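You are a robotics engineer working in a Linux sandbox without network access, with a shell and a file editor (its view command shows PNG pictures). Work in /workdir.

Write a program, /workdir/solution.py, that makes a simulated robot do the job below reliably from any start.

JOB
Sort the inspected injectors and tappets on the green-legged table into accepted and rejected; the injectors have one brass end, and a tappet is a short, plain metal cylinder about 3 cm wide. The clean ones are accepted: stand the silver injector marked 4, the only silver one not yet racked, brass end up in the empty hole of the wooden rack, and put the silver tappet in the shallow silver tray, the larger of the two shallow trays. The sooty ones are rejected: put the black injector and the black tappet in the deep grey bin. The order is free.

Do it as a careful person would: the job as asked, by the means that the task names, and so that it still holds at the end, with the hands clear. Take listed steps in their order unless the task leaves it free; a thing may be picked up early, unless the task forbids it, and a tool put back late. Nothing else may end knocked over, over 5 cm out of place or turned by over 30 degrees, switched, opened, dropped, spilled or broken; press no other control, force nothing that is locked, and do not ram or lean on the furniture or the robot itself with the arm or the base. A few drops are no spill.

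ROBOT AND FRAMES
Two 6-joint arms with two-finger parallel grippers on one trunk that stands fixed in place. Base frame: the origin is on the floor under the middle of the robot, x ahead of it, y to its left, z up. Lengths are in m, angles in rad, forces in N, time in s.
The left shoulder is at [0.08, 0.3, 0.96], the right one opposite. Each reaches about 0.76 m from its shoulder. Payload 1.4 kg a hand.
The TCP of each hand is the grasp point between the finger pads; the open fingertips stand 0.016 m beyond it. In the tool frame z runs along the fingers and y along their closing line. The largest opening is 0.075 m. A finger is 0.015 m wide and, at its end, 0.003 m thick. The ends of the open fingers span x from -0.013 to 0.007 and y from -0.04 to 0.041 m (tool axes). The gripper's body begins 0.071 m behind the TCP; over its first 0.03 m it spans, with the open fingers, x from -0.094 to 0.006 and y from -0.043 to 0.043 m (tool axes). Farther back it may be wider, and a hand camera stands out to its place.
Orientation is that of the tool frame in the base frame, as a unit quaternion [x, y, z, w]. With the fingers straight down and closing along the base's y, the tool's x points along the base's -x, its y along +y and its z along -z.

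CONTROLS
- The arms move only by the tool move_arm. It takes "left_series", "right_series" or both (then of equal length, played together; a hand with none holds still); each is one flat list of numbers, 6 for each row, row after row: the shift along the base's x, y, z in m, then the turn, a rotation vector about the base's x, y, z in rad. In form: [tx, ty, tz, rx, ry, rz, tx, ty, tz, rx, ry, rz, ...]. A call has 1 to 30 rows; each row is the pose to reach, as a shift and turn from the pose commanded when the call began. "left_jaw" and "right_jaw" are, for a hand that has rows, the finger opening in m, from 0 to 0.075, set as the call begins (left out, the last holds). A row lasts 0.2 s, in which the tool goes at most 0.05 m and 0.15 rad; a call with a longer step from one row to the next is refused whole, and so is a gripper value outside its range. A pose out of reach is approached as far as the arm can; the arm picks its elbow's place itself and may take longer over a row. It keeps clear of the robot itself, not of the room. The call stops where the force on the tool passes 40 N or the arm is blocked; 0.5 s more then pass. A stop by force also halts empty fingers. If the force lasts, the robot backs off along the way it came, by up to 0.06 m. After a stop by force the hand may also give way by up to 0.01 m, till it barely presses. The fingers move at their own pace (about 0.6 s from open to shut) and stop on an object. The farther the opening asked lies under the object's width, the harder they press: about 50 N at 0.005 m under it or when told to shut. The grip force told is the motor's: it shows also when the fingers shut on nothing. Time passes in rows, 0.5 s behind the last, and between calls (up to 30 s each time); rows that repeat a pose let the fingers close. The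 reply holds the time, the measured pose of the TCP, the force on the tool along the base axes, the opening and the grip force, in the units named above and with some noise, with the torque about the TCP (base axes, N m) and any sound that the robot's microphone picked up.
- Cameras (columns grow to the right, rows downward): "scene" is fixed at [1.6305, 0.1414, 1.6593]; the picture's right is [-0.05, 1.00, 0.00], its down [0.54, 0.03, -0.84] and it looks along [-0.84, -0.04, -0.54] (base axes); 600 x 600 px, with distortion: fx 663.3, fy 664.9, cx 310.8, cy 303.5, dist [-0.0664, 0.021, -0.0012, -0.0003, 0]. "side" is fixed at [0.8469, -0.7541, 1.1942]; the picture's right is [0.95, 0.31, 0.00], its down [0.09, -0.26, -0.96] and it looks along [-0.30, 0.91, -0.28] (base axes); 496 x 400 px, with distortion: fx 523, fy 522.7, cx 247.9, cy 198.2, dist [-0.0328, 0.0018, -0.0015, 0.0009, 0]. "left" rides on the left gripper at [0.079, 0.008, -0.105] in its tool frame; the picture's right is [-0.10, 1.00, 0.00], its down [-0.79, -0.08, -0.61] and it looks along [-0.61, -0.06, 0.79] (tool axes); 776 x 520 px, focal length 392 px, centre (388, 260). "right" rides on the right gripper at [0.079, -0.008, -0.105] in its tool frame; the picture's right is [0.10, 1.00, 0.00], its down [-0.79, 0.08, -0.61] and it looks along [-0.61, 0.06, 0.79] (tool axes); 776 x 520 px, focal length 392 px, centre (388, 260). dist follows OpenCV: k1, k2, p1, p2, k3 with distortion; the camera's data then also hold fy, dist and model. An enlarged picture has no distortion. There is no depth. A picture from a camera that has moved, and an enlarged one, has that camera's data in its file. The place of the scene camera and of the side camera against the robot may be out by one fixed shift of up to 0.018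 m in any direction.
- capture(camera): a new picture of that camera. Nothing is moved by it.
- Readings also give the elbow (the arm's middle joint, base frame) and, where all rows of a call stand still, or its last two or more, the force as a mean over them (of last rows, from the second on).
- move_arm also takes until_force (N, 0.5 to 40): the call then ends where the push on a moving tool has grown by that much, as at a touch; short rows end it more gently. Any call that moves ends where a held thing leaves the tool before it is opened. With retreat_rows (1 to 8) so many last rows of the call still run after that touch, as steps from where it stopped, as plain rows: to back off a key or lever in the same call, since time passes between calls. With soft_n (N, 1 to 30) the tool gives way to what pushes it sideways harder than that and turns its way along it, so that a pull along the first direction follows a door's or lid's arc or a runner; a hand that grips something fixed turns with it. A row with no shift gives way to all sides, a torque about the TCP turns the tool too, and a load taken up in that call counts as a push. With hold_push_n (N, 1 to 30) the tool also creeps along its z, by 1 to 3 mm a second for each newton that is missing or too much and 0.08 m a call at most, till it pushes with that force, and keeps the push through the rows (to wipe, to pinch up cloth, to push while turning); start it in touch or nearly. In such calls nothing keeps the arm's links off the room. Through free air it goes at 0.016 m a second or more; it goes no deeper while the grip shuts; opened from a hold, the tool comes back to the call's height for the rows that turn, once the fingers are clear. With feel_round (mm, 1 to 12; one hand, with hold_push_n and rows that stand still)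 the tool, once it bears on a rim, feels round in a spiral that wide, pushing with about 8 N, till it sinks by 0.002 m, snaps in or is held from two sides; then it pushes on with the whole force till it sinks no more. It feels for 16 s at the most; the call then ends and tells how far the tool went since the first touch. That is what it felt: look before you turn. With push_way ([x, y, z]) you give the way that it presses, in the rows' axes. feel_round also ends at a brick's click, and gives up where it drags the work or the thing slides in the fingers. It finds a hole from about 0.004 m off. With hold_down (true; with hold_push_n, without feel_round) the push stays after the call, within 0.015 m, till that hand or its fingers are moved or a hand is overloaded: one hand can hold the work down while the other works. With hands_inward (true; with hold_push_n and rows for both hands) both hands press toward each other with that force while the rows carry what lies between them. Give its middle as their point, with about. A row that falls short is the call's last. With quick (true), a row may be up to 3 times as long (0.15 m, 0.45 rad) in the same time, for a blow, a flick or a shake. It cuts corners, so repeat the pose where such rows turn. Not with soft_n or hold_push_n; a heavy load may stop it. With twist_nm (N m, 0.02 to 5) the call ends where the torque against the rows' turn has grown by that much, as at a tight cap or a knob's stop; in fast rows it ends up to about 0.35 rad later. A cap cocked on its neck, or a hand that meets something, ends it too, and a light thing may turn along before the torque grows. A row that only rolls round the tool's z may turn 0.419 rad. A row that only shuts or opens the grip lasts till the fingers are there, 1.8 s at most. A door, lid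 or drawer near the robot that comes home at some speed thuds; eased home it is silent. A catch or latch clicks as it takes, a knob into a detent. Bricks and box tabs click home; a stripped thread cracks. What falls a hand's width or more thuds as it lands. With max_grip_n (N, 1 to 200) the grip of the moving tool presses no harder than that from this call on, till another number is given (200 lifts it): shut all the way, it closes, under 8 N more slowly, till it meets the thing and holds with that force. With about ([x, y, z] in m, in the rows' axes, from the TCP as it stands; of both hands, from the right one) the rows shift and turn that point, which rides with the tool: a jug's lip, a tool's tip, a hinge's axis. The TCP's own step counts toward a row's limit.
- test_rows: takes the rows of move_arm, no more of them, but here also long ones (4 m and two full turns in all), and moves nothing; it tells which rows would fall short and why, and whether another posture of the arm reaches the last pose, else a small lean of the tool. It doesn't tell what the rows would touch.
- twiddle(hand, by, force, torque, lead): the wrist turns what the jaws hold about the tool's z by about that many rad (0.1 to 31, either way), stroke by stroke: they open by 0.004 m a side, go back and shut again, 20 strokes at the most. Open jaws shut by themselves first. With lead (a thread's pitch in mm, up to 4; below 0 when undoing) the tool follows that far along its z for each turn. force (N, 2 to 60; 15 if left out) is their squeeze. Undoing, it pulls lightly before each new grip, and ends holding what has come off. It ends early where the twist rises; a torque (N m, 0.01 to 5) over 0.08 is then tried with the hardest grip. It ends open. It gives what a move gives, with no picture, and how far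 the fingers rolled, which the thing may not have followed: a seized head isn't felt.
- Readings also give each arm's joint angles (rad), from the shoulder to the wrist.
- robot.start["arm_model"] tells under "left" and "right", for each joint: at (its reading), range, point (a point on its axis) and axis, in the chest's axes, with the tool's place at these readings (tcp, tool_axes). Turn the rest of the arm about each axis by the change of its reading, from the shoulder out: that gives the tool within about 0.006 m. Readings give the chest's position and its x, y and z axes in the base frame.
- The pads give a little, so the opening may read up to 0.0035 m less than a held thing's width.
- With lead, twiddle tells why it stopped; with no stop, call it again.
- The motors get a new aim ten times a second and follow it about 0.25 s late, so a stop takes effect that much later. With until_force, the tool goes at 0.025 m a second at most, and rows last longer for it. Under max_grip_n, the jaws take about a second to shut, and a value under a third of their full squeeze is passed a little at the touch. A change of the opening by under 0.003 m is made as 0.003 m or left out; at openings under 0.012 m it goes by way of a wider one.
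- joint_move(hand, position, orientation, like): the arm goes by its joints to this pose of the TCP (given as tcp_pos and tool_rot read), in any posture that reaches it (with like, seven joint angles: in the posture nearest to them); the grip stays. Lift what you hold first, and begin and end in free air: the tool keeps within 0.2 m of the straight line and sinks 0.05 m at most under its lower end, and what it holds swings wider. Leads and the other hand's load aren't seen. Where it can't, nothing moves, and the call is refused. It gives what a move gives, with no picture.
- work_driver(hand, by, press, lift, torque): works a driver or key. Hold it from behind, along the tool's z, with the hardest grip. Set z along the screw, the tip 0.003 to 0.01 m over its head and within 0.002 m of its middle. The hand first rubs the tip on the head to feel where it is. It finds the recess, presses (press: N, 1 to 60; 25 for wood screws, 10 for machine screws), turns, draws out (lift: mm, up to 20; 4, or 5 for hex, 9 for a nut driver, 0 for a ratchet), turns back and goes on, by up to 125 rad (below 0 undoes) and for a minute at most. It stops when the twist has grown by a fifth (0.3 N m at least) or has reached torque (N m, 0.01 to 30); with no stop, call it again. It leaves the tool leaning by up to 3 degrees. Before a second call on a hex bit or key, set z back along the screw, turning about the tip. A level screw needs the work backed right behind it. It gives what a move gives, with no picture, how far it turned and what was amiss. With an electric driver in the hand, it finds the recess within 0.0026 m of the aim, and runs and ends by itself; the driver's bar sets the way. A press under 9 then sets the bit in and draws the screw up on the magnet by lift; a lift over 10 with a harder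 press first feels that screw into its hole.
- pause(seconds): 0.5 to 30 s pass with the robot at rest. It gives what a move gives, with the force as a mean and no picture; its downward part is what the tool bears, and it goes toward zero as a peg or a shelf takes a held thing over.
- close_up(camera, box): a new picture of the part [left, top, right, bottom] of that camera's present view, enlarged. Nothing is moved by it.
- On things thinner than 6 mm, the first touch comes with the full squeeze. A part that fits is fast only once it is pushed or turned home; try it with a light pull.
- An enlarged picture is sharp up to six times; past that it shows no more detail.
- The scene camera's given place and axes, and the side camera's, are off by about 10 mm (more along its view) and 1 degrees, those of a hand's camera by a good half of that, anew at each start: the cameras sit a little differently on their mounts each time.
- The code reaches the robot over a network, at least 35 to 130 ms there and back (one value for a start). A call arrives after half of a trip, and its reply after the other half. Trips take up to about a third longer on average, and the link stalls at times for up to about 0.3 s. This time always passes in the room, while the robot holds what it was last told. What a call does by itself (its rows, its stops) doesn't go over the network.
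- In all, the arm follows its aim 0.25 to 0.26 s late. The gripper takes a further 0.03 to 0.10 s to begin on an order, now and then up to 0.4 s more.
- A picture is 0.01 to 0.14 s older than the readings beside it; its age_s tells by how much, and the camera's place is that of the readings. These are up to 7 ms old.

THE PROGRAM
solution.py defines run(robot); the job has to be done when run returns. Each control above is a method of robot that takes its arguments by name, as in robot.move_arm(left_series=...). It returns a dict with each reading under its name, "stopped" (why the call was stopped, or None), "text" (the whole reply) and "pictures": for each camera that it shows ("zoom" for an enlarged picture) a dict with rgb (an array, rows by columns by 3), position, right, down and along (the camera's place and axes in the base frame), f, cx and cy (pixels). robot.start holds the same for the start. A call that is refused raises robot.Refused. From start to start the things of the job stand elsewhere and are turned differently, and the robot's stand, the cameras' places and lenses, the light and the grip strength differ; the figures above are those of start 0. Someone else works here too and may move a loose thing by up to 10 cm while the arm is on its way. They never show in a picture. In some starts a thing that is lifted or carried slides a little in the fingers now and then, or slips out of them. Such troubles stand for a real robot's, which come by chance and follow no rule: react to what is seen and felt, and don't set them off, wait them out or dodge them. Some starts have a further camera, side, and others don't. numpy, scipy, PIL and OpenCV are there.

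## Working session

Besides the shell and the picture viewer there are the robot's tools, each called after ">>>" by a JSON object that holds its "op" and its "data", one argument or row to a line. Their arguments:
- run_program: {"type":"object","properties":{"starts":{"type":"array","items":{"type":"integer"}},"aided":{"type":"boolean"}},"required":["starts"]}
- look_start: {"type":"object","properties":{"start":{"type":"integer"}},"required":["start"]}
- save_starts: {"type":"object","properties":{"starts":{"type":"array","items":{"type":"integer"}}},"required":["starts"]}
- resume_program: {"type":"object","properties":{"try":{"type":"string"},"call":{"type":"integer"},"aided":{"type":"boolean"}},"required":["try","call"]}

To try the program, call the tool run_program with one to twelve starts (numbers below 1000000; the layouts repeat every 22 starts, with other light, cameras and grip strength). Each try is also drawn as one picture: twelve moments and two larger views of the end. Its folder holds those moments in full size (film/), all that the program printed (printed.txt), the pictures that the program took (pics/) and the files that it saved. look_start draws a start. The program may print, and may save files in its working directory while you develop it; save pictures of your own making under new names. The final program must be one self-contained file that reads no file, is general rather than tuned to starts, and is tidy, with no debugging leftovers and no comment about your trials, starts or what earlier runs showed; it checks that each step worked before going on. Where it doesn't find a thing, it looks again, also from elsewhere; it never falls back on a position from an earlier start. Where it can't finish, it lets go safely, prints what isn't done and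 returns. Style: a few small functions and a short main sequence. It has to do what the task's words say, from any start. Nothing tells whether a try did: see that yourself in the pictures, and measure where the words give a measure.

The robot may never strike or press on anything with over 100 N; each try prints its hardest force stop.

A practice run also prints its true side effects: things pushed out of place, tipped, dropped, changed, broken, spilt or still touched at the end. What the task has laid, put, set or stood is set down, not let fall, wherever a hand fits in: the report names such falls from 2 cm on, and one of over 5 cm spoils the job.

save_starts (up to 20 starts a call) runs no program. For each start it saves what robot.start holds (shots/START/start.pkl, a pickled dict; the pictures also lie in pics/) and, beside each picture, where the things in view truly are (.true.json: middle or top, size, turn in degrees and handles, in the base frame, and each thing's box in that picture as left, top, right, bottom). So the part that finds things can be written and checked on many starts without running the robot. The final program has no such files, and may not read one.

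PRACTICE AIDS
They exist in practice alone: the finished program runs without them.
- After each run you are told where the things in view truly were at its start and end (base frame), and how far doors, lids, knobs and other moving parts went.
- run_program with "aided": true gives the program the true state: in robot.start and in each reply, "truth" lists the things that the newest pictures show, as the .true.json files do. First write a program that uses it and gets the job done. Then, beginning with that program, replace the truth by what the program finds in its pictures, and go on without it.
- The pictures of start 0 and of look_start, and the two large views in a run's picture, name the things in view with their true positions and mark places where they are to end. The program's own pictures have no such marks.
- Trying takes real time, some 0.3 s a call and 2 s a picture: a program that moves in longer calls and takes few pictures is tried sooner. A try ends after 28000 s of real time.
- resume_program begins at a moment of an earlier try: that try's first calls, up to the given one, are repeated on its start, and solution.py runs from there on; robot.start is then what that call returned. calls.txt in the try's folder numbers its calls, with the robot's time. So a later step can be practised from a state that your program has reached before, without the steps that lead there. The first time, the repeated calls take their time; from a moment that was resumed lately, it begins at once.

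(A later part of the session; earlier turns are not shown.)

```bash
cd /workdir && cat src/d_hand.py src/e_world.py
```

```text
# ---------------------------------------------------------------- a hand

STRAIGHT_ELBOW = 0.235  # the elbow joint's reading with the arm stretched


class Setback(Exception):
    """A step did not work out."""


def tool_turn(heading, pitch, roll=0):
    """The tool's orientation, from degrees: pitch 0 points the fingers down, 90 along the heading."""
    return spun(2, heading) @ spun(1, -np.asarray(pitch)) @ spun(1, 180) @ spun(2, roll)


class Hand:
    """One arm. Its poses are true ones, as its camera shows them. The motors' readings differ from them,
    mainly by an offset in each joint; the belief holds these six offsets as a pose of their own."""

    def __init__(self, world, side):
        self.world, self.robot, self.side = world, world.robot, side
        self.sign = 1 if side == "left" else -1
        self.base, self.joints, self.trail = np.array([0.06, 0.3 * self.sign, 0.96]), side + " joints", np.zeros(6)
        self.held = self.hold = None
        self.reading, self.opening, self.elbow = self.parse(self.robot.start)
        self.mount = self.find_mount(self.robot.start["pictures"][side])
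        world.belief.put(self.joints, pose(), np.array([0.02, 0.025, 0.03, 0.045, 0.045, 0.045]))
        world.belief.put(side, self.reading, spread(3, 1), [(self.joints, self.jacobian(self.reading))])

    def parse(self, reply):
        reading = pose(reply[self.side + "_tcp_pos"], Rotation.from_quat(reply[self.side + "_tool_rot"]).as_matrix())
        return reading, reply[self.side + "_gripper_width"], reply[self.side + "_joint angles"][3]

    def find_mount(self, picture):
        """Where the camera really sits on the tool, from how it sees the fingers."""
        axes = Rotation.from_matrix(np.transpose([picture["right"], picture["down"], picture["along"]]))
        belief = Belief({"fingers": fingers(self.opening)})
        belief.put(self.side, np.linalg.inv(self.reading) @ pose(picture["position"], axes.as_matrix()), spread(6, 1))
        belief.put("fingers", pose(), spread(0, 0))
        return belief.fit(View(self.side, picture), ["fingers"])[0].poses[self.side]

    @property
    def frame(self):
        return self.world[self.side]

    def load(self):
        """Dots on the held part, in the tool frame."""
        return apply(self.hold, edge_dots(SHAPES[self.held])) if self.held else np.zeros((0, 3))

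    def outward(self, frames):
        return unit((frames[..., :3, 3] - self.base) * [1, 1, 0])

    def posture(self, frames):
        """The six joints' angles at these tool poses, their axes, and a point on each axis."""
        wrist, x, z = frames @ pose((-0.044, 0, -0.166)), frames[..., :3, 0], frames[..., :3, 2]
        out, wrist = self.outward(wrist), wrist[..., :3, 3]
        across = np.cross(out, UP)
        link = unit(z - dot(z, across) * across)
        shoulder, knuckle, flat = self.base + 0.02 * out, wrist - 0.074 * link, np.cross(link, across)
        rise, tilt = (np.arctan2(v[..., 2:], dot(v, out)) for v in (knuckle - shoulder, link))
        fold = np.arccos(np.minimum(np.linalg.norm(knuckle - shoulder, axis=-1, keepdims=True) / 0.516, 1))
        elbow = shoulder + 0.258 * (np.cos(rise + fold) * out + np.sin(rise + fold) * UP)
        angles = [np.arctan2(out[..., 1:2], out[..., :1]), rise + fold, -2 * fold, tilt - rise + fold + 0.24,
                  np.arcsin(dot(z, across)), np.arctan2(dot(np.cross(flat, x), z), dot(flat, x))]
        return (np.concatenate(angles, -1), np.stack([UP + 0 * z, across, across, across, flat, z], -2),
                np.stack([self.base + 0 * z, shoulder, elbow, knuckle, wrist, wrist], -2))

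    def jacobian(self, frames):
        _, axes, points = self.posture(frames)
        return np.concatenate([np.cross(axes, frames[..., None, :3, 3] - points), axes], -1).swapaxes(-1, -2)

    def reach(self, frames):
        """The room that the joints have left at these poses: 1 is ample, below 0 is out of reach."""
        angles, _, points = self.posture(nudged(frames, -self.error(frames)))
        stretch = (0.507 - np.linalg.norm(points[..., 3, :] - points[..., 1, :], axis=-1)) / 0.025
        return np.minimum(stretch, (([1.48, 1.0, 2.0] - abs(angles[..., 3:])) / [0.2, 0.3, 0.3]).min(-1))

    def error(self, readings):
        """The step from such readings to the true poses."""
        change = self.jacobian(readings) - self.jacobian(self.reading)
        return step_between(self.reading, self.frame) + change @ step_between(pose(), self.world[self.joints])

    def as_read(self, frames):
        readings = frames
        for _ in range(3):
            readings = nudged(frames, -self.error(readings))
        return readings

    def leaned(self, frames, room=0.5):
        """The poses with the fingers leant outward just as far as it takes to leave the joints that room."""
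        leans = np.radians(np.arange(0, 50, 1.0))[:, None, None] * np.cross(self.outward(frames), UP)
        options = nudged(frames, np.concatenate([0 * leans, leans], -1))
        return options[np.minimum(self.reach(options), room).argmax(0), np.arange(len(frames))]

    def path(self, start, goal):
        """Rows from one pose to another that start and end gently and keep the wrist from winding up."""
        neutral = tool_turn(0, 35)
        ends = step_between(neutral, np.array([start, goal]))
        room = np.linspace(*np.clip(self.reach(np.array([start, goal])) - 0.1, -0.15, 0.5), 30)
        steps = step_between(neutral, self.leaned(nudged(neutral, np.linspace(*ends, 30)), room))
        steps[0] = ends[0]
        way = np.r_[0, np.cumsum(np.linalg.norm(np.diff(steps, axis=0) * [1, 1, 1, 0.3, 0.3, 0.3], axis=1) + 1e-9)]
        when = 0.5 - 0.5 * np.cos(np.linspace(0, np.pi, int(way[-1] / 0.015 + 3.7))[1:])
        return nudged(neutral, np.stack([np.interp(when * way[-1], way, s) for s in steps.T], 1))

    def follow(self, reply):
        """Take over the readings of a reply."""
        reading, self.opening, self.elbow = self.parse(reply)
        shift, twist = np.linalg.norm(step_between(self.reading, reading).reshape(2, 3), axis=1)
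        drift = spread(0.3 + 10 * shift + 1.2 * twist, 0.1 + 1.5 * shift + 0.4 * twist)
        follows = (self.side, np.eye(6)), (self.joints, self.jacobian(reading) - self.jacobian(self.reading))
        self.world.belief.put(self.side, nudged(reading, self.error(reading)), drift, follows)
        self.reading = reading

    def order(self, control, **arguments):
        """Work one of the robot's controls and check what came of it."""
        try:
            reply = control(**arguments)
        except self.robot.Refused as refusal:
            raise Setback(f"a move of the {self.side} arm was refused: {refusal}")
        self.follow(reply)
        if self.held and self.opening < 0.012:
            raise Setback(f"the {self.world.lose(self)} slipped out of the fingers")
        if reply["stopped"]:
            self.trail = np.zeros(6)
            raise Setback(f"the {self.side} arm was stopped: {reply['stopped']}")

    def send(self, steps, **options):
        self.order(self.robot.move_arm, **{self.side + "_series": np.ravel(steps).tolist()}, **options)

    def bend_elbow(self):
        """Rows cannot bring back an elbow that has gone beyond straight; a move by the joints can."""
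        self.trail, position = np.zeros(6), self.reading[:3, 3] + 0.012 * (UP - 1.5 * self.outward(self.reading))
        self.order(self.robot.joint_move, hand=self.side, position=position.tolist(),
                   orientation=Rotation.from_matrix(self.reading[:3, :3]).as_quat().tolist(),
                   like=list(self.robot.start[self.side + "_joint angles"]))

    def go(self, goal):
        """Move there. Friction makes each joint trail its command, so where it turns back, the command leaps."""
        if self.elbow < STRAIGHT_ELBOW:
            self.bend_elbow()
        rows = np.r_[[self.reading], self.as_read(self.path(self.frame, goal))]
        play = np.array([3, 25 * np.linalg.norm(goal[:3, 3] - self.base), 7.5, 5, 4.5, 5]) / 1000
        angles, trails = self.posture(rows)[0], [self.trail]
        for change in np.diff(angles, axis=0):
            trails.append(np.clip(trails[-1] + 4 * change, -play, play))
        rows = nudged(rows, (self.jacobian(rows) @ np.array(trails)[..., None])[..., 0])
        for k in range(1, len(rows), 30):
            self.send(step_between(rows[k - 1], rows[k:k + 30]))
        self.trail = np.clip(trails[-1] + 0.4 * (angles[-1] - self.posture(self.reading)[0]), -play, play)

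    def settle(self, goal, across, height=0.003, tries=5):
        """Go there, and make up for what the soft joints fall short. Commands that move nothing only press,
        so these are limited and taken back. Three times the allowance off is a setback."""
        def off(miss):
            return max(np.hypot(*miss[:2]) / across, abs(miss[2]) / height, np.linalg.norm(miss[3:]) / (0.02 + 3 * across))

        miss, pressed = step_between(self.frame, goal), np.zeros(6)
        for _ in range(tries):
            if off(miss) > 1 and np.linalg.norm(pressed[:3]) < 0.025:
                self.go(goal)
                before, miss = miss, step_between(self.frame, goal)
                stalled = np.linalg.norm((miss - before)[:3]) < 0.5 * np.linalg.norm(before[:3])
                pressed = miss + pressed * stalled
        if off(miss) > 1 and 0.013 < np.linalg.norm(pressed[:3]) < 0.06:
            self.send(np.outer((1, 2, 3), -0.25 * pressed))
        if off(miss) > 3.3:
            raise Setback(f"the {self.side} arm does not get to its place")

    def grip(self, opening):
        self.send(np.zeros((5, 6)), **{self.side + "_jaw": float(opening)})


# ---------------------------------------------------------------- what is where

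CONTAINERS = ("rack", "bin", "tray")
TARGETS = {"silver injector": "rack", "black injector": "bin", "black tappet": "bin", "silver tappet": "tray"}
SEAT = pose((0.072, 0, 0.075))  # where an injector stands in the rack's empty hole


class World:
    """Keeps track of the things with the hands' cameras. A thing is missing until seen, and when it has gone;
    a tumbled one may lie in any way; a stowed one has been seen in its container."""

    def __init__(self, robot):
        self.robot, self.belief = robot, Belief(SHAPES)
        self.missing, self.tumbled, self.stowed = set(SHAPES), set(), set()
        self.hands = [Hand(self, "right"), Hand(self, "left")]

    def __getitem__(self, name):
        return self.belief.poses[name]

    def things(self):
        """What has a place on the table, sure or not."""
        return [n for n in SHAPES if n in self.belief.poses and n not in [hand.held for hand in self.hands]]

    def lose(self, hand):
        """The held part has left the hand and has to be found anew."""
        name, hand.held = hand.held, None
        self.belief.drop(name)
        self.missing.add(name)
        self.tumbled.add(name)
        return name

    def inside(self, container, points):
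        local = apply(np.linalg.inv(self[container]), points)
        return (abs(local[:, :2]) < SHAPES[container][0].corners.max(0)[:2]).all(1)

    def in_place(self, name):
        """Whether a part's believed pose is the one in which it is to end."""
        if name not in TARGETS or TARGETS[name] not in self.belief.poses:
            return False
        if TARGETS[name] == "rack":
            miss = self[name][:3, 3] - (self["rack"] @ SEAT)[:3, 3]
            return np.hypot(*miss[:2]) < 0.014 and abs(miss[2]) < 0.008 and self[name][2, 2] > 0.95
        return self.inside(TARGETS[name], self[name][None, :3, 3])[0] and self[name][2, 3] < TABLE_Z + 0.055

    def look(self, hand, doubted=None):
        """Take a picture, correct the belief by it and search it for what is missing or doubted."""
        picture = self.robot.capture(camera=hand.side)["pictures"][hand.side]
        view = View(hand.side, picture, hand.mount, [(fingers(hand.opening), pose())])
        if hand.held:
            self.check_hold(view, hand)
            view.riders.append((SHAPES[hand.held], hand.hold))
        self.track(view)
        for name in RESTS:
            steady = name == "rack" or len(self.belief.variants(view)) == 1
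            due = name in (*CONTAINERS, *self.tumbled) or self.missing.isdisjoint(CONTAINERS)
            if (name in self.missing or name == doubted) and steady and due:
                self.search(view, name)
        self.stowed |= {name for name in self.things() if name not in self.missing and self.in_place(name)}

    def check_hold(self, view, hand):
        """See whether the held part has shifted or turned between the pads; the smallest change that fits counts."""
        others = [(solids, np.linalg.inv(hand.frame) @ frame) for solids, frame in self.belief.bodies(self.things())]
        options = []
        for slack, spin, handicap in ((0.1, 0, 0), (1, 0, 0.03), (1.5, 30, 0.04), (5, 0, 0.2)):
            belief = Belief(SHAPES)
            belief.put(hand.side, pose(), spread(0, 0))
            belief.put(hand.held, hand.hold @ spun(2, spin), slack * spread((1.2, 0.3, 1.2), (0.6, 2.5, 0.6)))
            belief.cov[-3:, -3:] += np.outer(hand.hold[:3, 2], hand.hold[:3, 2]) * (0.1 * slack) ** 2
            belief, scores = belief.fit(view, [hand.held], others)
            met, length = scores[hand.held]
            options.append((max(met * (length > 60) - handicap, 0.25), belief.poses[hand.held]))
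        hand.hold = max(options, key=lambda option: option[0])[1]

    def track(self, view):
        names = self.things()
        for name in names:
            wander = spread((0.3, 0.3, 0.05), (0.02, 0.02, 0.2 if name in CONTAINERS else 2))
            self.belief.put(name, self[name], wander, [(name, np.eye(6))])
        jolted = copy.copy(self.belief)
        jolted.put(view.side, self[view.side], spread(4, 1), [(view.side, np.eye(6))])
        fits = [(start, *start.fit(view, names)) for start in (self.belief, jolted)]
        meets = [sum(share * length for share, length in scores.values()) for _, _, scores in fits]
        start, belief, scores = fits[int(meets[1] > 1.08 * meets[0] + 10)]
        met = {n: share for n, (share, length) in scores.items() if length > (150 if n in CONTAINERS else 45)}
        gone = {n for n in met if met[n] < 0.23}
        seen = {n for n in met if met[n] > (0.25 if self.in_place(n) else 0.36)}
        if gone:
            belief = start.fit(view, [n for n in names if n not in gone])[0]
        self.belief, self.missing = belief, (self.missing | gone) - seen - self.stowed

    def search(self, view, name):
        """Fit the likeliest places of a thing in the picture and take the best, if it is good enough."""
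        view.stand(self[view.side])
        others = [n for n in self.things() if n not in self.missing and n != name]
        known, solids, spots = self.belief.bodies(others), SHAPES[name], WORK_AREA.copy()
        if name in self.tumbled and "bin" in others:
            spots[self.inside("bin", spots), 2] += 0.006
        colours, view = likeness(view, known), unexplained(view, known)
        rests, taken = np.concatenate(RESTS[name][:1 + (name in self.tumbled)]), self.relief(0.008, others)
        has_double = any(other != name and other.split()[-1] == name.split()[-1] for other in self.missing)
        best, best_score = None, 0.47 if "tappet" in name else 0.42
        for start in self.belief.variants(view):
            view.stand(start.poses[view.side])
            for frame in proposals(view, solids, rests, spots, colours):
                belief = copy.copy(start)
                belief.put(name, frame, spread((100, 100, 0.3), (0.2, 0.2, 15)))
                belief, scores = belief.fit(view, [name], known, 6 if name in CONTAINERS else 2)
                frame = belief.poses[name]
                score = scores[name][0] * np.sqrt(view.shows(apply(frame, edge_dots(solids)), known).mean())
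                score *= soft((colour_scores(view, colours, solids, frame) - 0.35) / 0.1)
                if has_double and shine(view, known, solids, frame) * (1 if "silver" in name else -1) < 0.05:
                    continue
                in_reach = name in CONTAINERS or frame[0, 3] < self["rack"][0, 3] + 0.075
                if score > best_score and in_reach and taken(frame[:3, 3]) < 0:
                    best, best_score = belief, score
        if best:
            self.belief = best
            self.missing.discard(name)
        return best_score

    def relief(self, margin, names):
        """A function that tells how far points lie under the named things' tops, grown by the margin."""
        def cell(points):
            return np.clip((points[..., :2] - [0.25, -0.7]) / 0.002 + 0.5, 0, 699).astype(np.int32)

        tops = np.zeros((700, 700), np.float32)
        solids = [apply(self[n], s.corners) for n in names for s in SHAPES[n][n in ("bin", "tray"):]]
        for points in sorted(solids, key=lambda p: p[:, 2].max()):
            cv2.fillConvexPoly(tops, cv2.convexHull(cell(points)), points[:, 2].max() + margin)
        tops = cv2.dilate(tops, cv2.getStructuringElement(cv2.MORPH_ELLIPSE, (int(margin / 0.002) * 2 + 1,) * 2))
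        return lambda points: tops.T[tuple(np.moveaxis(cell(points), -1, 0))] - points[..., 2]
```

```bash
cd /workdir && cat src/f_plan.py src/g_job.py; cat dev/build.sh; cat dev/jam.py; cat dev/tail.py
```

```text
# ---------------------------------------------------------------- planning

LOOSE = 0.04  # the opening that lets a part go
DETOUR = 10  # the cost of laying a part down for another grip
TOO_DEAR = 70
TABLE_EDGE = 0.21  # how far the table reaches from the middle of the rack toward the robot


def wide(name, part):
    """The opening that passes over a part; a standing injector, which topples easily, gets the most room."""
    return 0.054 if "tappet" in name else 0.062 if part[2, 2] > 0.7 else 0.048


def lowest(frames, dots):
    return apply(frames, dots)[..., 2].min(-1)


def crowding(world, opening, ignore=None, margins=((0.004, 12), (0.009, 2), (0.016, 0.7))):
    """A function that rates tool poses by how near the hand and its load come to anything."""
    hand = hand_dots(opening)
    high = hand[:, 2] < -0.025
    reliefs = [world.relief(margin, [n for n in world.things() if n != ignore]) for margin, _ in margins]

    def rate(frames, load=hand[:0]):
        points = apply(frames, np.r_[hand, load])
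        sag = TABLE_Z - points[:, :len(hand), 2][:, high].min(1)
        return sum(weight * np.sqrt(np.maximum(np.maximum(relief(points).max(1), sag + margin), 0) / 0.004)
                   for relief, (margin, weight) in zip(reliefs, margins))
    return rate


def strain(hand, frames):
    room = hand.reach(frames)
    return 4 * np.maximum(0.7 - room, 0) ** 2 + 60 * np.maximum(-room, 0)


def optimise(rate, low, high, count=1500):
    """The cost and pose of the cheapest of many random trials, narrowed down round by round."""
    random, low, high = np.random.default_rng(0), np.array(low), np.array(high)
    trials = random.uniform(low, high, (count, len(low)))
    for scale in (0.1, 0.06, 0.035, 0.02, 0.01, 0):
        frames, cost = rate(*trials.T)
        best = trials[np.argsort(cost)[:15]]
        trials = np.r_[best, random.choice(best, 300) + scale * (high - low) * random.normal(size=(300, len(low)))]
        trials = trials.clip(low, high)
    return cost.min(), frames[cost.argmin()]


def askew(name, parts, target):
    """The cost of letting a part go in these orientations: how far it would tip."""
    tilt = np.arctan2(np.hypot(parts[:, 0, 2], parts[:, 1, 2]), parts[:, 2, 2])
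    if target == "rack":
        return (tilt / 0.035) ** 2
    if "injector" in name:
        return ((tilt - 1.5) / 0.3) ** 2
    return (np.min([tilt, np.pi - tilt, abs(tilt - np.pi / 2) + 0.25], 0) / 0.2) ** 2


def plan_place(world, hand, name, hold=None):
    """The cost and tool pose of the best way to put a part away; without a hold, for the best hold."""
    container, crowded = world[TARGETS[name]], crowding(world, LOOSE, name)
    solids, size = SHAPES[name], SHAPES[TARGETS[name]][0].corners.max(0)
    outward = np.degrees(np.arctan2(*hand.outward(container)[1::-1]))

    def in_rack(heading, pitch, roll):
        turns = tool_turn(outward + heading, pitch, roll)
        parts = turns @ (spun(1, pitch - 180) if hold is None else hold)
        middle = apply(parts, np.array([[0, 0, -0.03]]))[:, 0]
        frames = pose((container @ SEAT)[:3, 3] - 0.03 * UP - middle) @ turns
        cost = askew(name, parts, "rack") + crowded(frames) + strain(hand, raised(frames, 0.045))
        return frames, cost + 6 * (turns[:, :3, 1] @ container[:3, 1]) ** 2

    def on_floor(x, y, extra, heading, pitch, roll):
        turns = tool_turn(outward + heading, pitch, roll)
        parts = np.broadcast_to(pose(-0.005 * UP), turns.shape) if hold is None else turns @ hold
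        height = extra + np.maximum(-lowest(parts, corners(solids)) if hold is not None else 0.018,
                                    0.001 - lowest(turns, corners(fingers(LOOSE))))
        frames = pose(apply(container, np.c_[x, y, x * 0 + 1] * size) + height[:, None] * UP) @ turns
        cost = ((height + parts[:, 2, 3] - 0.013) / 0.009) ** 2 + 0.5 * (x ** 2 + y ** 2) + strain(hand, frames)
        if hold is None:
            return frames, cost + crowded(frames, edge_dots([rod(20, -5, 5, "dark", sides=8)])) + (roll / 20) ** 2
        return frames, cost + askew(name, parts, TARGETS[name]) + crowded(frames, apply(hold, edge_dots(solids)[::2]))

    if TARGETS[name] == "rack":
        return optimise(in_rack, (-45, 45, -4), (45, 80, 4))
    return optimise(on_floor, (-0.75, -0.75, 0, -45, 20, -60), (0.75, 0.75, 0.025, 45, 70, 60))


def plan_pick(world, hand, name):
    """The cost and tool pose of the best grip across the part's axis, counting how it can then be put away.
    An injector is taken by its hexagon or, where there is no room for that, by its body."""
    part, opening = world[name], wide(name, world[name])
    crowded, ground = crowding(world, opening, name), lowest(part, corners(SHAPES[name]))
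    place_cost, place = plan_place(world, hand, name)

    def grips(spin, slant, along):
        on_body = (along > 0.7) * ("injector" in name)
        frames = part @ pose(-0.027 * np.outer(on_body, UP)) @ spun(2, spin) @ spun(1, slant)
        closing = frames[:, :3, 1]
        away = unit(UP - closing * closing[:, 2:])
        lift = np.maximum(ground + 0.002 - lowest(frames, corners(fingers(opening))), 0) / np.maximum(away[:, 2], 0.1)
        frames = pose(away * lift[:, None]) @ frames
        cost = (np.maximum(lift - 0.006, 0) / 0.003) ** 2 + (closing[:, 2] / 0.2) ** 2 + strain(hand, frames)
        cost += np.minimum(askew(name, place @ np.linalg.inv(frames) @ part, TARGETS[name]), DETOUR)
        cost += np.cross(hand.outward(frames), frames[:, :3, 2])[:, 2] ** 2 + 1.5 * DETOUR * on_body
        return frames, cost + np.max([crowded(backed(frames, d)) for d in (0, 0.025, 0.05)], 0)

    if place_cost > TOO_DEAR:
        return place_cost, None
    cost, frame = optimise(grips, (0, 0, 0), (360, 360, 1), 2500)
    return cost + place_cost, frame


def plan_lift(world, hand):
    """Two tool poses that raise the held part and take it in from the table's edge, as far as there is room."""
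    ways = np.arange(0, max(world["rack"][0, 3] - TABLE_EDGE / 2 - hand.frame[0, 3], 0.001), 0.005)
    frames = pose(np.outer(ways, (1, 0, 0)) + 0.02 * UP) @ hand.frame
    barred = crowding(world, hand.opening, margins=((0.012, 1),))(frames, hand.load()) + (hand.reach(frames) < 0.3)
    return frames[0], raised(frames[(np.cumsum(barred[1:]) == 0).sum()], 0.01)


def plan_aside(world, hand):
    """A tool pose that lays the held part crosswise on a free spot near the shoulder, where many grips reach it."""
    crowded, load, beset = crowding(world, LOOSE), hand.load(), world.relief(0.04, world.things())

    def spots(x, y, yaw, tilt, spin):
        parts = spun(2, yaw) @ spun(1, tilt) @ spun(2, spin)
        turns = parts @ np.linalg.inv(hand.hold)
        fall = np.maximum(lowest(turns, load) + 0.001 - lowest(turns, corners(fingers(LOOSE))), 0)
        frames = pose(np.c_[x, y, TABLE_Z + fall - lowest(turns, load)]) @ turns
        cost = 4 * askew(hand.held, parts, "table") + (fall / 0.005) ** 2 + strain(hand, frames) + crowded(frames, load)
        cost += 5 * (beset(apply(frames, load)).max(1) > 0) + 60 * np.hypot(x - hand.base[0], y - hand.base[1])
        return frames, cost + (dot(parts[:, :3, 2], hand.outward(frames))[:, 0] / 0.3) ** 2

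    x, y = world["rack"][0, 3] - TABLE_EDGE + 0.045, hand.base[1]
    return optimise(spots, (x, y - 0.15, 0, 0, 0), (x + 0.08, y + 0.15, 360, 180, 360), 6000)[1]


def plan_look(world, hand, name):
    """A tool pose other than the present one, with room around it, that gives a free view of the thing."""
    crowded = crowding(world, hand.opening, margins=((0.025, 20),))
    middle = apply(world[name], corners(SHAPES[name])).mean(0) + 0.008 * UP
    outward = np.degrees(np.arctan2(*hand.outward(world[name])[1::-1]))
    relief = world.relief(0.008, [n for n in world.things() if n != name])

    def lookouts(heading, pitch, roll, across, distance):
        turns = tool_turn(outward + heading, pitch, roll)
        sight = ((turns @ hand.mount)[:, :3, :3] @ unit(np.c_[across, 0 * across - 0.33, 0 * across + 1])[..., None])[..., 0]
        frames = pose(middle - distance[:, None] * sight - (turns @ hand.mount)[:, :3, 3]) @ turns
        hidden = relief(middle - np.arange(0.015, 0.2, 0.005)[:, None, None] * sight).max(0)
        cost = 300 * np.maximum(hidden, 0) + 2 * sight[:, 2] + (roll / 90) ** 2 + across ** 2 + 5 * distance
        cost += np.maximum(1 - np.linalg.norm(step_between(hand.frame @ hand.mount, frames @ hand.mount)[:, :3], axis=1) / 0.06, 0)
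        return frames, cost + strain(hand, frames) + crowded(frames, hand.load())

    return optimise(lookouts, (-40, 10, -100, -0.65, 0.2), (40, 70, 100, 0.65, 0.35))[1]


# ---------------------------------------------------------------- steps

LOOKOUTS = [  # x, y to the hand's own side, z, heading toward that side, pitch
    (0.46, 0.16, 1.11, -8, 35), (0.40, 0.21, 1.09, 0, 23), (0.46, 0.36, 1.09, 5, 32), (0.38, 0.11, 1.06, -10, 15)]
ABOVE_ALL = 1.03


def lookout(hand, k=0):
    x, y, z, heading, pitch = LOOKOUTS[k]
    return pose((x, hand.sign * y, z)) @ tool_turn(hand.sign * heading, pitch)


def travel(world, hand, goal, least_height=TABLE_Z):
    """Go to the goal, or as near above it as there is ample room, passing over whatever is in the way."""
    crowded, load = crowding(world, hand.opening, margins=((0.022, 1),)), hand.load()

    def free(frames):
        return crowded(frames, load).max() == 0 and lowest(frames, np.r_[load, [0.016 * UP]]).min() > TABLE_Z + 0.02

    def lifted(frame, height=0):
        frames = hand.leaned(raised(frame, max(height - frame[2, 3], 0) + np.arange(0, 0.2, 0.01)))
        return next((f for f in frames if free(f[None])), frames[-1])

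    for height in np.arange(least_height, 1.13, 0.015):
        ends = lifted(hand.frame, height), lifted(goal, height)
        if free(hand.path(*ends)):
            break
    for frame in (*ends, lifted(goal)):
        hand.settle(frame, 0.01, 0.008, 3)


def survey(world, names):
    """Look over the table from one place after another until the named things are all found."""
    for k in (*range(len(LOOKOUTS)), 0):
        for hand in world.hands * 2:
            if world.missing.isdisjoint(names):
                return
            travel(world, hand, lookout(hand, k), ABOVE_ALL)
            world.look(hand)
        world.tumbled |= world.missing & set(TARGETS)


def confirm(world, hand, name, earlier, doubted=False):
    """Look whether the named thing is still there, and whether things are where they were when the plan was made."""
    world.look(hand, name if doubted else None)
    moved = [n for n in world.things() if n not in world.stowed and apart(world[n], earlier.get(n, pose())) > 0.02]
    if name in world.missing or moved:
        raise Setback(f"the {(moved or [name])[0]} is not where it was")


def choose(world, names):
    """The hand, the part to do next and the grip: the first part that is easy, else the easiest."""
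    plans = [(TOO_DEAR, None, None, None)]
    for name in names:
        if world.missing.isdisjoint([name, TARGETS[name]]) and plans[0][0] > 8:
            plans += [(*plan_pick(world, hand, name), hand, name) for hand in world.hands]
            plans.sort(key=lambda plan: plan[0])
    _, grip, hand, name = plans[0]
    return hand, name, grip


def pick(world, hand, name, grip):
    """Close in on the part, looking at each stage, then grip and lift it."""
    earlier, opening = world.belief.poses, wide(name, world[name])
    hand.grip(opening)
    travel(world, hand, raised(backed(grip, 0.1), 0.02))
    for distance, across, height in ((0.055, 0.005, 0.005), (0.022, 0.003, 0.004), (0, 0.002, 0.003), (0, 0.002, 0.003)):
        confirm(world, hand, name, earlier, doubted=distance > 0.05)
        hand.settle(backed(carried(grip, earlier[name], world[name]), distance), across, height)
    hand.grip(0)
    if not 0.017 < hand.opening < 0.034:
        world.tumbled.add(name)
        hand.grip(opening)
        raise Setback(f"the fingers did not close on the {name}")
    hold = np.linalg.inv(hand.frame) @ world[name]
    hand.held = name
    hand.hold = pose(hold[:3, 3] * [1, 0, 1], swing(hold[:3, 2], unit(hold[:3, 2] * [1, 0, 1])) @ hold[:3, :3])
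    for frame in plan_lift(world, hand):
        hand.settle(frame, 0.01, 0.008, 2)
    world.look(hand)


def release(world, hand):
    """Let the part go, draw back and see where it has come to rest."""
    part = hand.frame @ hand.hold
    name = world.lose(hand)
    sunk = raised(part, TABLE_Z + 0.003 - lowest(part, corners(SHAPES[name])))
    world.belief.put(name, sunk, spread((10, 10, 3), (6, 6, 12)))
    hand.grip(LOOSE)
    hand.settle(raised(hand.frame, 0.05), 0.01, 0.012, 2)
    for _ in range(3):
        if name in world.missing:
            travel(world, hand, plan_look(world, hand, name))
            world.look(hand)


def lay_aside(world, hand):
    spot = plan_aside(world, hand)
    travel(world, hand, raised(spot, 0.05))
    for height in (0.02, 0):
        world.look(hand)
        hand.settle(raised(spot, height), 0.004, 0.003)
    release(world, hand)


def lower_into_hole(hand, sighted):
    """First the nozzle goes in, which has ample play; then the body, which has little. If that sits on the rim,
    it is raised and tried a little farther or nearer, since the camera judges distance least well."""
    hand.settle(sighted(0.058), 0.003, 0.004)
    hand.settle(sighted(0.033), 0.0015, 0.004)
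    for distance in (0, 0.0025, -0.0025, 0):
        shift = pose(distance * hand.outward(hand.frame))
        hand.settle(shift @ sighted(0.028), 0.001, 0.004)
        seat = shift @ sighted(0)
        hand.settle(raised(seat, 0.025), 0.001, 0.004)
        hand.settle(raised(seat, 0.008), 0.003, 0.006, 3)
        if hand.frame[2, 3] - seat[2, 3] < 0.015:
            return hand.settle(raised(hand.frame, seat[2, 3] - hand.frame[2, 3]), 0.004, 0.003, 4)
    raise Setback("the injector does not go into the hole")


def put(world, hand):
    """Bring the held part to its container, looking at each stage, and set it down.
    One that is held in a way that does not suit is laid aside, to be gripped anew."""
    name, target = hand.held, TARGETS[hand.held]
    survey(world, [target])
    earlier, hold = world.belief.poses, hand.hold
    cost, planned = plan_place(world, hand, name, hold)
    if target in world.missing or cost > min(plan_place(world, hand, name)[0] + 2 * DETOUR, TOO_DEAR):
        return lay_aside(world, hand)

    def sighted(height):
        confirm(world, hand, target, earlier)
        if apart(hand.hold, hold) > 0.006:
            raise Setback(f"the {name} has slid in the fingers")
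        goal = world[target] @ np.linalg.inv(earlier[target]) @ planned
        return raised(carried(goal, goal @ hand.hold, goal @ hold), height)

    travel(world, hand, raised(planned, 0.08))
    if target == "rack":
        lower_into_hole(hand, sighted)
    else:
        hand.settle(sighted(0.04), 0.003, 0.006)
        hand.settle(sighted(0), 0.003, 0.003)
    release(world, hand)


def sort_one(world):
    """Put away the part in hand, or else the next one. Tells whether there is no more that can be done."""
    hand = next((hand for hand in world.hands if hand.held), None)
    if hand is None:
        todo = [name for name in TARGETS if name not in world.stowed]
        survey(world, todo + [TARGETS[name] for name in todo])
        hand, name, grip = choose(world, [name for name in todo if name not in world.stowed])
        if hand is None:
            return True
        for other in world.hands:
            if other is not hand:
                travel(world, other, lookout(other), ABOVE_ALL)
        pick(world, hand, name, grip)
    put(world, hand)
    return False


def stand_back(world):
    """Empty the hands and take them clear of everything."""
    for hand in world.hands:
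        if hand.held:
            lay_aside(world, hand)
        travel(world, hand, lookout(hand), ABOVE_ALL)
    return True


def persist(world, step, times):
    """Repeat a step, in spite of setbacks, until it tells that it is through."""
    for _ in range(times):
        try:
            for hand in world.hands:
                if not hand.held and hand.opening < 0.02:
                    hand.grip(LOOSE)
            if step(world):
                return
        except Setback as setback:
            print(setback)


def run(robot):
    world = World(robot)
    persist(world, sort_one, 24)
    persist(world, stand_back, 4)
    for name, target in TARGETS.items():
        why = "not found" if not world.missing.isdisjoint([name, target]) else "could not be put there"
        print(f"{name}: in the {target}" if name in world.stowed else f"NOT DONE: {name} into the {target} ({why})")
#!/bin/bash
# usage: build.sh [final|dev|hook]
cd /workdir; cat src/[a-y]_*.py > solution.py
if [ -f "dev/$1.py" ]; then sed -e "/#HOOK/r dev/$1.py" dev/tail.py >> solution.py; elif [ "$1" != final ]; then cat dev/tail.py >> solution.py; fi
python -c "import ast;ast.parse(open('solution.py').read())"
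_lower = lower_into_hole; _put = put; _done = []
def lower_into_hole(hand, sighted):
    a = abs(hand.robot.start['right_tcp_pos'][0]) * 1e5; bias = pose(0.0035 * np.array([np.cos(a), np.sin(a), 0])); print('TEST bias', (bias[:2, 3] * 1000).round(1))
    _lower(hand, lambda h: bias @ sighted(h))
def put(world, hand):
    if hand.held == 'black injector' and not _done:
        _done.append(1); travel(world, hand, raised(plan_place(world, hand, hand.held, hand.hold)[1], 0.1))
        for k in range(6):
            hand.send(np.outer([1, 2, 3], np.r_[0.02 * hand.outward(hand.frame), 0.005 * (k % 2) * 0, 0, 0][[0, 1, 2, 3, 4, 5]]))
            if hand.elbow < 0.2: break
            hand.send(np.outer([1, 2], np.r_[-0.006 * hand.outward(hand.frame), 0, 0, 0]))
            if hand.elbow < 0.2: break
        print('TEST elbow', k, hand.elbow)
    _put(world, hand)


# ======== DEV LOGGING ========
import pickle, time, traceback
LOG = []
def _wrap(owner, name, after=None):
    f = owner[name] if isinstance(owner, dict) else getattr(owner, name)
    def g(*a, **k):
        t = time.process_time()
        if after is None: LOG.append(('call', name, [x if isinstance(x, str) else getattr(x, 'side', None) for x in a]))
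        r = f(*a, **k)
        if after: after(r, time.process_time() - t, *a, **k)
        return r
    if isinstance(owner, dict): owner[name] = g
    else: setattr(owner, name, g)
class Proxy:
    def __init__(s, robot):
        s.robot, s.start, s.Refused, s.n, s.pics = robot, robot.start, robot.Refused, 0, 0
        LOG.append(('start', {**{k: v for k, v in robot.start.items() if k != 'pictures'}, 'pics': {c: {**{a: b for a, b in p.items() if a != 'rgb'}, 'png': cv2.imencode('.png', p['rgb'])[1]} for c, p in robot.start.get('pictures', {}).items() if c in ('left', 'right')}}))
    def __getattr__(s, name):
        def call(**k):
            r = getattr(s.robot, name)(**k); s.n += 1
            d = {a: b for a, b in r.items() if a != 'pictures'}
            d['pictures'] = {c: {**{a: b for a, b in p.items() if a != 'rgb'}, 'png': cv2.imencode('.png', p['rgb'])[1]} for c, p in r.get('pictures', {}).items()}
            LOG.append(('robot', s.n, name, k, d))
            return r
        return call
def _looked(r, t, w, hand, *a, **k):
    LOG.append(('look', hand.side, dict(poses=w.belief.poses, cov=w.belief.cov, missing=set(w.missing), stowed=set(w.stowed), v=2, held=hand.held, hold=hand.hold, mount=hand.mount, opening=hand.opening, reading=hand.reading, t=t)))
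def _fitted(r, t, b, view, names, *a, **k):
    LOG.append(('fit', view.side, r[1], b.poses[view.side]))
_wrap(World, 'look', _looked); _wrap(Belief, 'fit', _fitted)
for _n in ('plan_pick', 'plan_place'):
    _wrap(globals(), _n, lambda r, t, w, h, name, *a, _n=_n: LOG.append(('plan', _n, h.side, name, r, t)))
_wrap(Hand, 'go', lambda r, t, h, goal, *a: LOG.append(('go', h.side, goal, h.frame)))
for _n in ('pick', 'put', 'survey', 'travel', 'lay_aside'): _wrap(globals(), _n)
_print = print
def print(*a): LOG.append(('print', ' '.join(map(str, a)))); _print(*a)
_run = run
#HOOK
def run(robot):
    try: _run(Proxy(robot))
    except Exception: print(traceback.format_exc()[-900:])
    finally: pickle.dump(LOG, open('log.pkl', 'wb'))
```

```bash
cd /workdir && for s in 131 132 133 134 135 136; do echo "== $s"; cat runs/015_start$s/printed.txt; done; cat dev/show.py; ls runs/015_start136
```

```text
== 131
TEST: dropped
silver injector: in the rack
black injector: in the bin
black tappet: in the bin
silver tappet: in the tray
== 132
TEST: dropped
silver injector: in the rack
black injector: in the bin
black tappet: in the bin
silver tappet: in the tray
== 133
TEST: dropped
the silver injector slipped out of the fingers
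silver injector: in the rack
black injector: in the bin
black tappet: in the bin
silver tappet: in the tray
== 134
TEST: dropped
the black injector slipped out of the fingers
the black injector slipped out of the fingers
silver injector: in the rack
black injector: in the bin
black tappet: in the bin
silver tappet: in the tray
== 135
TEST: dropped
silver injector: in the rack
black injector: in the bin
black tappet: in the bin
silver tappet: in the tray
== 136
TEST: dropped
silver injector: in the rack
black injector: in the bin
black tappet: in the bin
silver tappet: in the tray
from lib import *
def load(d): return pickle.load(open((glob.glob(f'/workdir/runs/{d}/log.pkl')+glob.glob(f'/workdir/runs/{d}*/log.pkl'))[0] if '/' not in d else d,'rb'))
AB={'rack':'ra','bin':'bi','tray':'tr','silver injector':'SI','black injector':'BI','silver tappet':'ST','black tappet':'BT','fingers':'f'}
def f3(v,k=1000): return '('+' '.join('%.1f'%x for x in np.array(v)*k)+')'
def i3(v,k=1000): return '('+' '.join('%.0f'%x for x in np.array(v)*k)+')'
def ypr(F):
    z=F[:3,2]; h=np.degrees(np.arctan2(z[1],z[0])); p=np.degrees(np.arccos(-z[2])); R=np.linalg.inv(tool_turn(h,p))@F
    return '%d,%d,%d'%(h,p,np.degrees(np.arctan2(R[1,0],R[0,0])))
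def looks(LOG):
    out=[];fits=[]
    for e in LOG:
        if e[0]=='robot' and e[2]=='capture': cap=e; fits=[]
        if e[0]=='fit': fits.append(e)
        if e[0]=='look':
            p=dict(cap[4]['pictures'][e[1]]); p['rgb']=cv2.imdecode(p['png'],1); out.append(dict(n=cap[1],side=e[1],pic=p,fits=fits,truth=cap[4].get('truth'),**e[2]))
    return out
def view_of(l):
    v=View(l['side'],l['pic'],l['mount'],[(fingers(l['opening']),pose())]); v.stand(l['poses'][l['side']]); return v
def overlay(l,scale=1):
    v=view_of(l); tool=l['poses'][l['side']]
    B=[(SHAPES[n],l['poses'][n]) for n in SHAPES if n in l['poses'] and n!=l['held']]
    if l['held']: B.append((SHAPES[l['held']],tool@l['hold']))
    im=draw(v,l['pic']['rgb'],B,scale); near,v.near=v.near,[]; draw(v,None,near,scale,(0,255,0),im)
    cv2.putText(im,str(l['n']),(5,20),0,.7,(0,255,255),2); return im
def line(n,e,fits):
    l=e[2]; tool=l['poses'][e[1]]; main=[f for f in fits if len(f[2])>1][:1]
    s=' '.join('%s%d/%d'%(AB[k],v[0]*100,v[1]) for f in main for k,v in f[2].items() if v[1]>5)
    d=step_between(main[0][3],tool) if main else np.zeros(6)
    h=' hold%s a%.1f m%s/%d'%(f3(l['hold'][:3,3]),np.degrees(np.arctan2(l['hold'][0,2],l['hold'][2,2])),','.join('%d'%(f[2][l['held']][0]*100) for f in fits[:3]),fits[0][2][l['held']][1]) if l['held'] else ''
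    print(n,e[1][0],i3(tool[:3,3]),'d%s %.1f'%(i3(d[:3]),np.degrees(np.linalg.norm(d[3:]))),s+h,'MISS '+','.join(AB[k] for k in l['missing']) if l['missing'] else '')
if __name__=='__main__':
  LOG=load(sys.argv[1]); mode=sys.argv[2] if len(sys.argv)>2 else 's'
  if mode=='p':
    L={l['n']:l for l in looks(LOG)}; ns=[int(x) for x in sys.argv[5:]]
    cv2.imwrite('/workdir/out/m.png',mont([overlay(L[n]) for n in ns],int(sys.argv[3]),int(sys.argv[4]))); sys.exit()
  lo,hi=(int(sys.argv[3]),int(sys.argv[4])) if len(sys.argv)>3 else (0,9999)
  n=0;fits=[];gos=[]
  for e in LOG:
    if e[0]=='robot':
        n=e[1]; r=e[4]
        if e[2]=='capture': fits=[]; cap=r
        if e[2]=='joint_move' and lo<=n<=hi: print(n,'JOINT_MOVE',r[e[3]['hand']+'_joint angles'],r['stopped'],r['time'])
        if e[2]=='move_arm':
            side='left' if 'left_series' in e[3] else 'right'; last=r
            if lo<=n<=hi and (side+'_jaw' in e[3] or r['stopped']): print(n,'  jaw',e[3].get(side+'_jaw'),'->',r[side+'_gripper_width'],r[side+'_finger_force'],r['stopped'] or '')
            for k in r:
                if lo<=n<=hi and ('reach' in k or 'sound' in k or 'hear' in k): print(n,'  !!',k[:90],str(r[k])[:80])
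    if e[0]=='fit': fits.append(e)
    if not lo<=n<=hi: continue
    if e[0]=='call' and e[1] in('pick','put','lay_aside'): print(n,'==',e[1],[x for x in e[2] if x])
    if e[0]=='print': print(n,'PRINT',e[1])
    if e[0]=='plan' and mode!='q' and e[4][1] is not None and e[4][0]<30: print(n,'  ',e[1],e[2][0],AB[e[3]],'%.1f'%e[4][0],i3(e[4][1][:3,3]),ypr(e[4][1]))
    if e[0]=='go' and mode=='v': print(n,'   go',i3(e[2][:3,3]),ypr(e[2]),'err',f3(step_between(e[2],e[3])[:3]),'F',i3(last[e[1]+'_force'],1),'w%.1f'%(last[e[1]+'_gripper_width']*1000))
    if e[0]=='look' and mode!='q': line(n,e,fits)
calls.txt
film
film.png
log.pkl
pics
printed.txt
solution.py
```

```bash
cd /workdir/dev && python show.py 015_start136 s | cut -c1-170
```

```text
3 r (462 -160 1116) d(0 0 0) 0.0  MISS BT,BI
6 l (458 170 1108) d(-5 9 -3) 3.9 ra64/531 bi62/529 tr75/349 SI54/177 ST57/129 MISS BT
7 r (460 -158 1116) d(-0 -0 -0) 0.1 ra63/448 bi66/506 tr70/333 SI62/172 ST67/110 MISS BT
9 l (459 161 1110) d(-0 1 0) 0.1 ra62/544 bi62/531 tr75/346 SI53/178 BI56/125 ST60/135 MISS BT
11 r (398 -209 1091) d(0 0 0) 0.5 ra62/411 bi66/394 tr73/198 SI57/138 BI53/117 ST62/105 
11    plan_place r SI 5.3 (690 -8 925) 7,71,0
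11    plan_pick r SI 6.1 (595 -88 919) 14,70,0
11    plan_place l SI 6.4 (690 -9 925) 1,74,0
11    plan_pick l SI 9.1 (595 -88 919) -12,72,0
11 == pick ['right', 'silver injector']
12   jaw 0.062 -> 0.062 0.1 
14 r (502 -114 969) d(-2 -1 -2) 0.4 ra57/594 bi51/475 tr70/245 SI55/278 ST58/141 
16 r (544 -95 936) d(-4 4 -1) 0.7 ra59/538 bi41/453 tr74/207 SI64/311 BI50/192 ST77/92 
18 r (577 -91 926) d(-0 0 0) 0.1 ra60/501 bi39/368 tr69/180 SI61/373 BI41/295 
20 r (596 -86 919) d(-1 0 -0) 0.2 ra56/436 bi32/292 tr77/146 SI53/428 BI60/404 
21   jaw 0.0 -> 0.0264 54.3 
25 r (597 -88 949) d(0 -2 -2) 0.3 ra63/745 bi55/246 tr78/104 hold(0.2 0.1 -0.6) a-108.8 m43,55,64/442 
27   jaw 0.07 -> 0.0704 0.1 
27   !! heard thud
28   jaw 0.07 -> 0.0704 0.1 
28 PRINT TEST: dropped
31 r (463 -155 1111) d(2 4 1) 0.8 ra59/453 bi42/538 tr75/302 ST63/113 
31    plan_place r SI 5.5 (690 -9 925) 0,74,0
31    plan_place l SI 5.5 (690 -9 925) -3,74,0
31    plan_place r BI 3.4 (725 -173 883) 6,55,4
31    plan_pick r BI 4.0 (525 -92 868) 77,47,-1
31 == pick ['right', 'black injector']
32   jaw 0.048 -> 0.0484 0.0 
34 r (512 -164 953) d(3 0 -4) 0.6 ra54/287 bi53/661 tr72/208 SI56/139 BI49/185 ST61/62 
36 r (516 -134 907) d(0 -3 1) 0.2 ra57/257 bi40/616 tr64/189 SI62/157 BI51/204 ST63/43 
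38 r (521 -108 883) d(0 -1 1) 0.1 ra58/242 bi29/547 tr56/193 SI64/176 BI59/216 ST51/31 
40 r (524 -91 867) d(-0 1 -0) 0.4 ra56/217 bi30/432 tr50/89 SI61/196 BI57/239 ST43/25 
41   jaw 0.0 -> 0.0304 54.6 
45 r (561 -91 900) d(-10 -1 1) 0.5 ra62/214 bi35/617 tr31/29 SI39/170 ST31/7 hold(3.1 0.1 2.9) a-47.7 m34,58,43/241 
45 == put ['right']
45    plan_place r BI 8.8 (723 -144 895) 11,57,0
45    plan_place r BI 5.2 (726 -155 888) 11,57,6
49 r (723 -140 980) d(-1 3 -3) 0.5 bi75/641 hold(3.1 0.1 2.9) a-47.7 m59,59,46/240 
51 r (721 -143 940) d(-1 -1 1) 0.3 bi76/917 hold(3.1 0.1 2.9) a-47.7 m61,60,42/178 
55   jaw 0.04 -> 0.0402 0.0 
60 r (686 -159 966) d(3 8 -0) 1.3 ra22/32 bi57/860 SI15/165 BI25/214 MISS SI
63 r (465 -157 1116) d(6 1 2) 1.1 ra62/440 bi49/510 tr75/268 SI53/172 BI34/55 ST69/118 
63    plan_place r SI 5.0 (687 0 925) 8,71,0
63    plan_place l SI 6.9 (687 -0 925) 0,74,0
63    plan_place r BT 7.4 (717 -90 895) 11,60,5
63    plan_pick r BT 9.0 (598 -324 868) -1,47,0
63    plan_place l ST 0.0 (651 337 870) -17,39,0
63    plan_pick l ST 2.6 (641 222 869) -56,40,0
63 == pick ['left', 'silver tappet']
64   jaw 0.054 -> 0.054 0.1 
66 l (607 278 960) d(2 1 -4) 0.6 ra54/459 bi32/163 tr63/411 SI51/140 ST59/210 BT57/39 
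68 l (627 252 910) d(1 1 -3) 0.2 ra59/388 bi42/67 tr77/426 SI50/127 ST56/187 BT61/42 
70 l (633 232 885) d(-1 -0 0) 0.1 ra57/284 bi51/27 tr54/437 SI52/91 ST60/193 BT60/44 
74 l (640 222 868) d(-3 -0 -2) 0.6 ra45/130 bi4/12 tr60/399 SI48/70 ST48/110 BT73/47 
77   jaw 0.0 -> 0.0292 54.1 
80 l (645 217 903) d(-0 -2 -1) 0.3 ra55/322 bi39/128 tr38/382 SI55/164 BT61/44 hold(3.9 -0.0 3.8) a-140.0 m44,60,63/283 
80 == put ['left']
80    plan_place l ST 0.0 (652 343 870) -12,39,0
80    plan_place l ST 0.0 (668 342 870) 1,39,0
83 l (655 339 951) d(2 -2 2) 1.0 ra51/334 bi21/34 tr85/553 hold(3.9 -0.0 3.8) a-140.0 m67,64,61/275 
85 l (650 343 911) d(0 0 1) 0.1 ra62/250 tr79/540 hold(3.9 -0.0 3.8) a-140.0 m69,67,67/275 
87   jaw 0.04 -> 0.04 0.0 
90 l (604 342 961) d(-1 4 0) 0.6 ra59/437 bi12/33 tr72/914 SI59/148 ST52/239 
90    plan_place r SI 5.4 (687 -2 925) 8,71,0
90    plan_place l SI 7.5 (687 -2 925) -3,75,0
90    plan_place r BT 6.6 (719 -101 893) 13,59,6
90    plan_pick r BT 8.0 (598 -326 868) -1,47,0
92 == pick ['right', 'black tappet']
93   jaw 0.054 -> 0.0542 0.0 
95 r (524 -323 956) d(-2 -1 4) 1.5 bi66/701 BT83/122 
97 r (559 -326 902) d(0 -1 -1) 0.2 bi60/404 BT82/136 
99 r (583 -325 881) d(0 0 -1) 0.1 bi59/347 BT81/153 
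102 r (601 -324 867) d(-0 0 -1) 0.1 bi54/314 BT70/174 
103   jaw 0.0 -> 0.0298 53.8 
106 r (600 -323 895) d(0 -0 -0) 0.2 bi61/482 hold(4.7 0.1 2.0) a-131.3 m57,61,66/163 
106 == put ['right']
106    plan_place r BT 7.5 (721 -103 888) 17,58,8
106    plan_place r BT 7.1 (722 -100 892) 22,58,11
109 r (716 -102 966) d(-4 1 -2) 0.7 ra24/11 bi62/821 BI47/7 hold(4.7 0.1 2.0) a-131.3 m52,47,40/196 
111 r (722 -106 930) d(0 -1 -0) 0.6 bi61/181 hold(4.7 0.1 2.0) a-131.3 m31,34,29/38 
115   jaw 0.04 -> 0.0397 0.0 
121 r (697 -116 962) d(1 4 1) 1.6 bi81/648 tr29/41 SI45/168 BI14/135 BT42/117 
121    plan_place r SI 5.8 (688 -0 925) 8,71,0
121    plan_place l SI 7.6 (688 -1 925) -5,74,0
124 == pick ['left', 'silver injector']
125   jaw 0.048 -> 0.048 0.1 
127 l (574 1 976) d(0 -3 -3) 0.7 ra52/666 bi77/435 tr33/13 SI62/279 BI7/18 BT21/61 
129 l (595 -4 922) d(-1 -2 1) 0.3 ra51/358 bi72/587 SI61/364 BI3/39 
131 l (617 -5 900) d(-1 0 1) 0.2 ra58/252 bi71/590 SI69/427 
133 l (632 -7 881) d(-1 -0 -1) 0.1 ra48/149 bi54/577 SI54/477 
134   jaw 0.0 -> 0.0262 53.7 
137 l (630 -5 909) d(-5 3 -1) 1.6 ra39/310 bi60/593 BI2/13 hold(6.1 0.3 19.8) a-77.2 m33,55,33/473 
137 == put ['left']
137    plan_place l SI 7.6 (686 -1 925) -5,75,0
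137 == lay_aside ['left']
143 l (510 191 934) d(1 -3 3) 1.0 ra57/394 tr63/344 ST45/64 hold(5.3 0.3 20.9) a-77.8 m58,63,40/467 
145 l (509 194 902) d(0 0 0) 0.2 ra59/382 tr58/376 ST50/22 hold(5.3 0.3 20.9) a-77.8 m64,63,37/466 
147   jaw 0.04 -> 0.0401 0.0 
151 l (489 168 973) d(5 2 4) 1.1 ra51/624 bi51/33 SI60/310 
151    plan_place r SI 6.9 (686 -0 925) 6,72,-1
151    plan_pick r SI 22.0 (516 194 876) 65,52,-17
151    plan_place l SI 7.1 (686 -1 925) -1,71,0
151    plan_pick l SI 7.2 (518 193 872) -101,13,-179
151 == pick ['left', 'silver injector']
152   jaw 0.048 -> 0.0481 0.1 
155 l (524 214 991) d(1 -1 -0) 1.2 ra55/606 tr49/467 SI64/286 ST57/48 
157 l (524 209 926) d(1 2 0) 0.3 ra60/225 tr42/162 SI59/344 
159 l (520 198 884) d(-1 -0 -2) 0.1 ra77/77 SI53/447 
161 l (520 195 869) d(1 1 -1) 1.1 ra16/40 SI54/500 
162   jaw 0.0 -> 0.03 53.6 
165 l (539 194 893) d(3 -2 -1) 0.5 ra34/224 tr37/51 hold(0.4 -0.0 5.2) a-108.5 m67,66,54/483 
165 == put ['left']
165    plan_place l SI 5.4 (681 -1 927) 0,71,0
165    plan_place l SI 7.3 (686 -2 925) -6,72,0
171 l (679 1 1007) d(-2 0 0) 2.4 ra62/136 bi72/235 hold(0.4 -0.0 5.2) a-108.5 m56,58,43/485 
173 l (677 -4 988) d(-2 -3 -1) 0.3 ra36/350 bi57/386 BI2/13 hold(0.4 -0.0 5.2) a-108.6 m56,57,43/488 
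176 l (681 0 959) d(-1 1 0) 0.6 ra63/811 bi42/352 hold(0.4 -0.0 5.2) a-108.6 m60,60,48/451 
182 l (680 2 952) d(-0 1 -1) 0.3 ra62/806 bi47/383 hold(0.4 -0.0 5.2) a-108.5 m63,65,49/439 
189 l (683 2 946) d(-0 0 1) 0.3 ra50/740 bi48/417 hold(0.4 -0.0 5.2) a-108.5 m59,61,40/337 
192 l (683 1 956) d(0 2 -0) 0.3 ra61/786 bi55/373 hold(0.4 -0.0 5.2) a-108.5 m64,63,49/446 
195   jaw 0.04 -> 0.04 0.1 
201 l (650 28 1013) d(-1 -1 2) 0.5 ra42/446 bi59/723 SI64/246 BI14/111 BT32/19 
204 PRINT silver injector: in the rack
204 PRINT black injector: in the bin
204 PRINT black tappet: in the bin
204 PRINT silver tappet: in the tray
```

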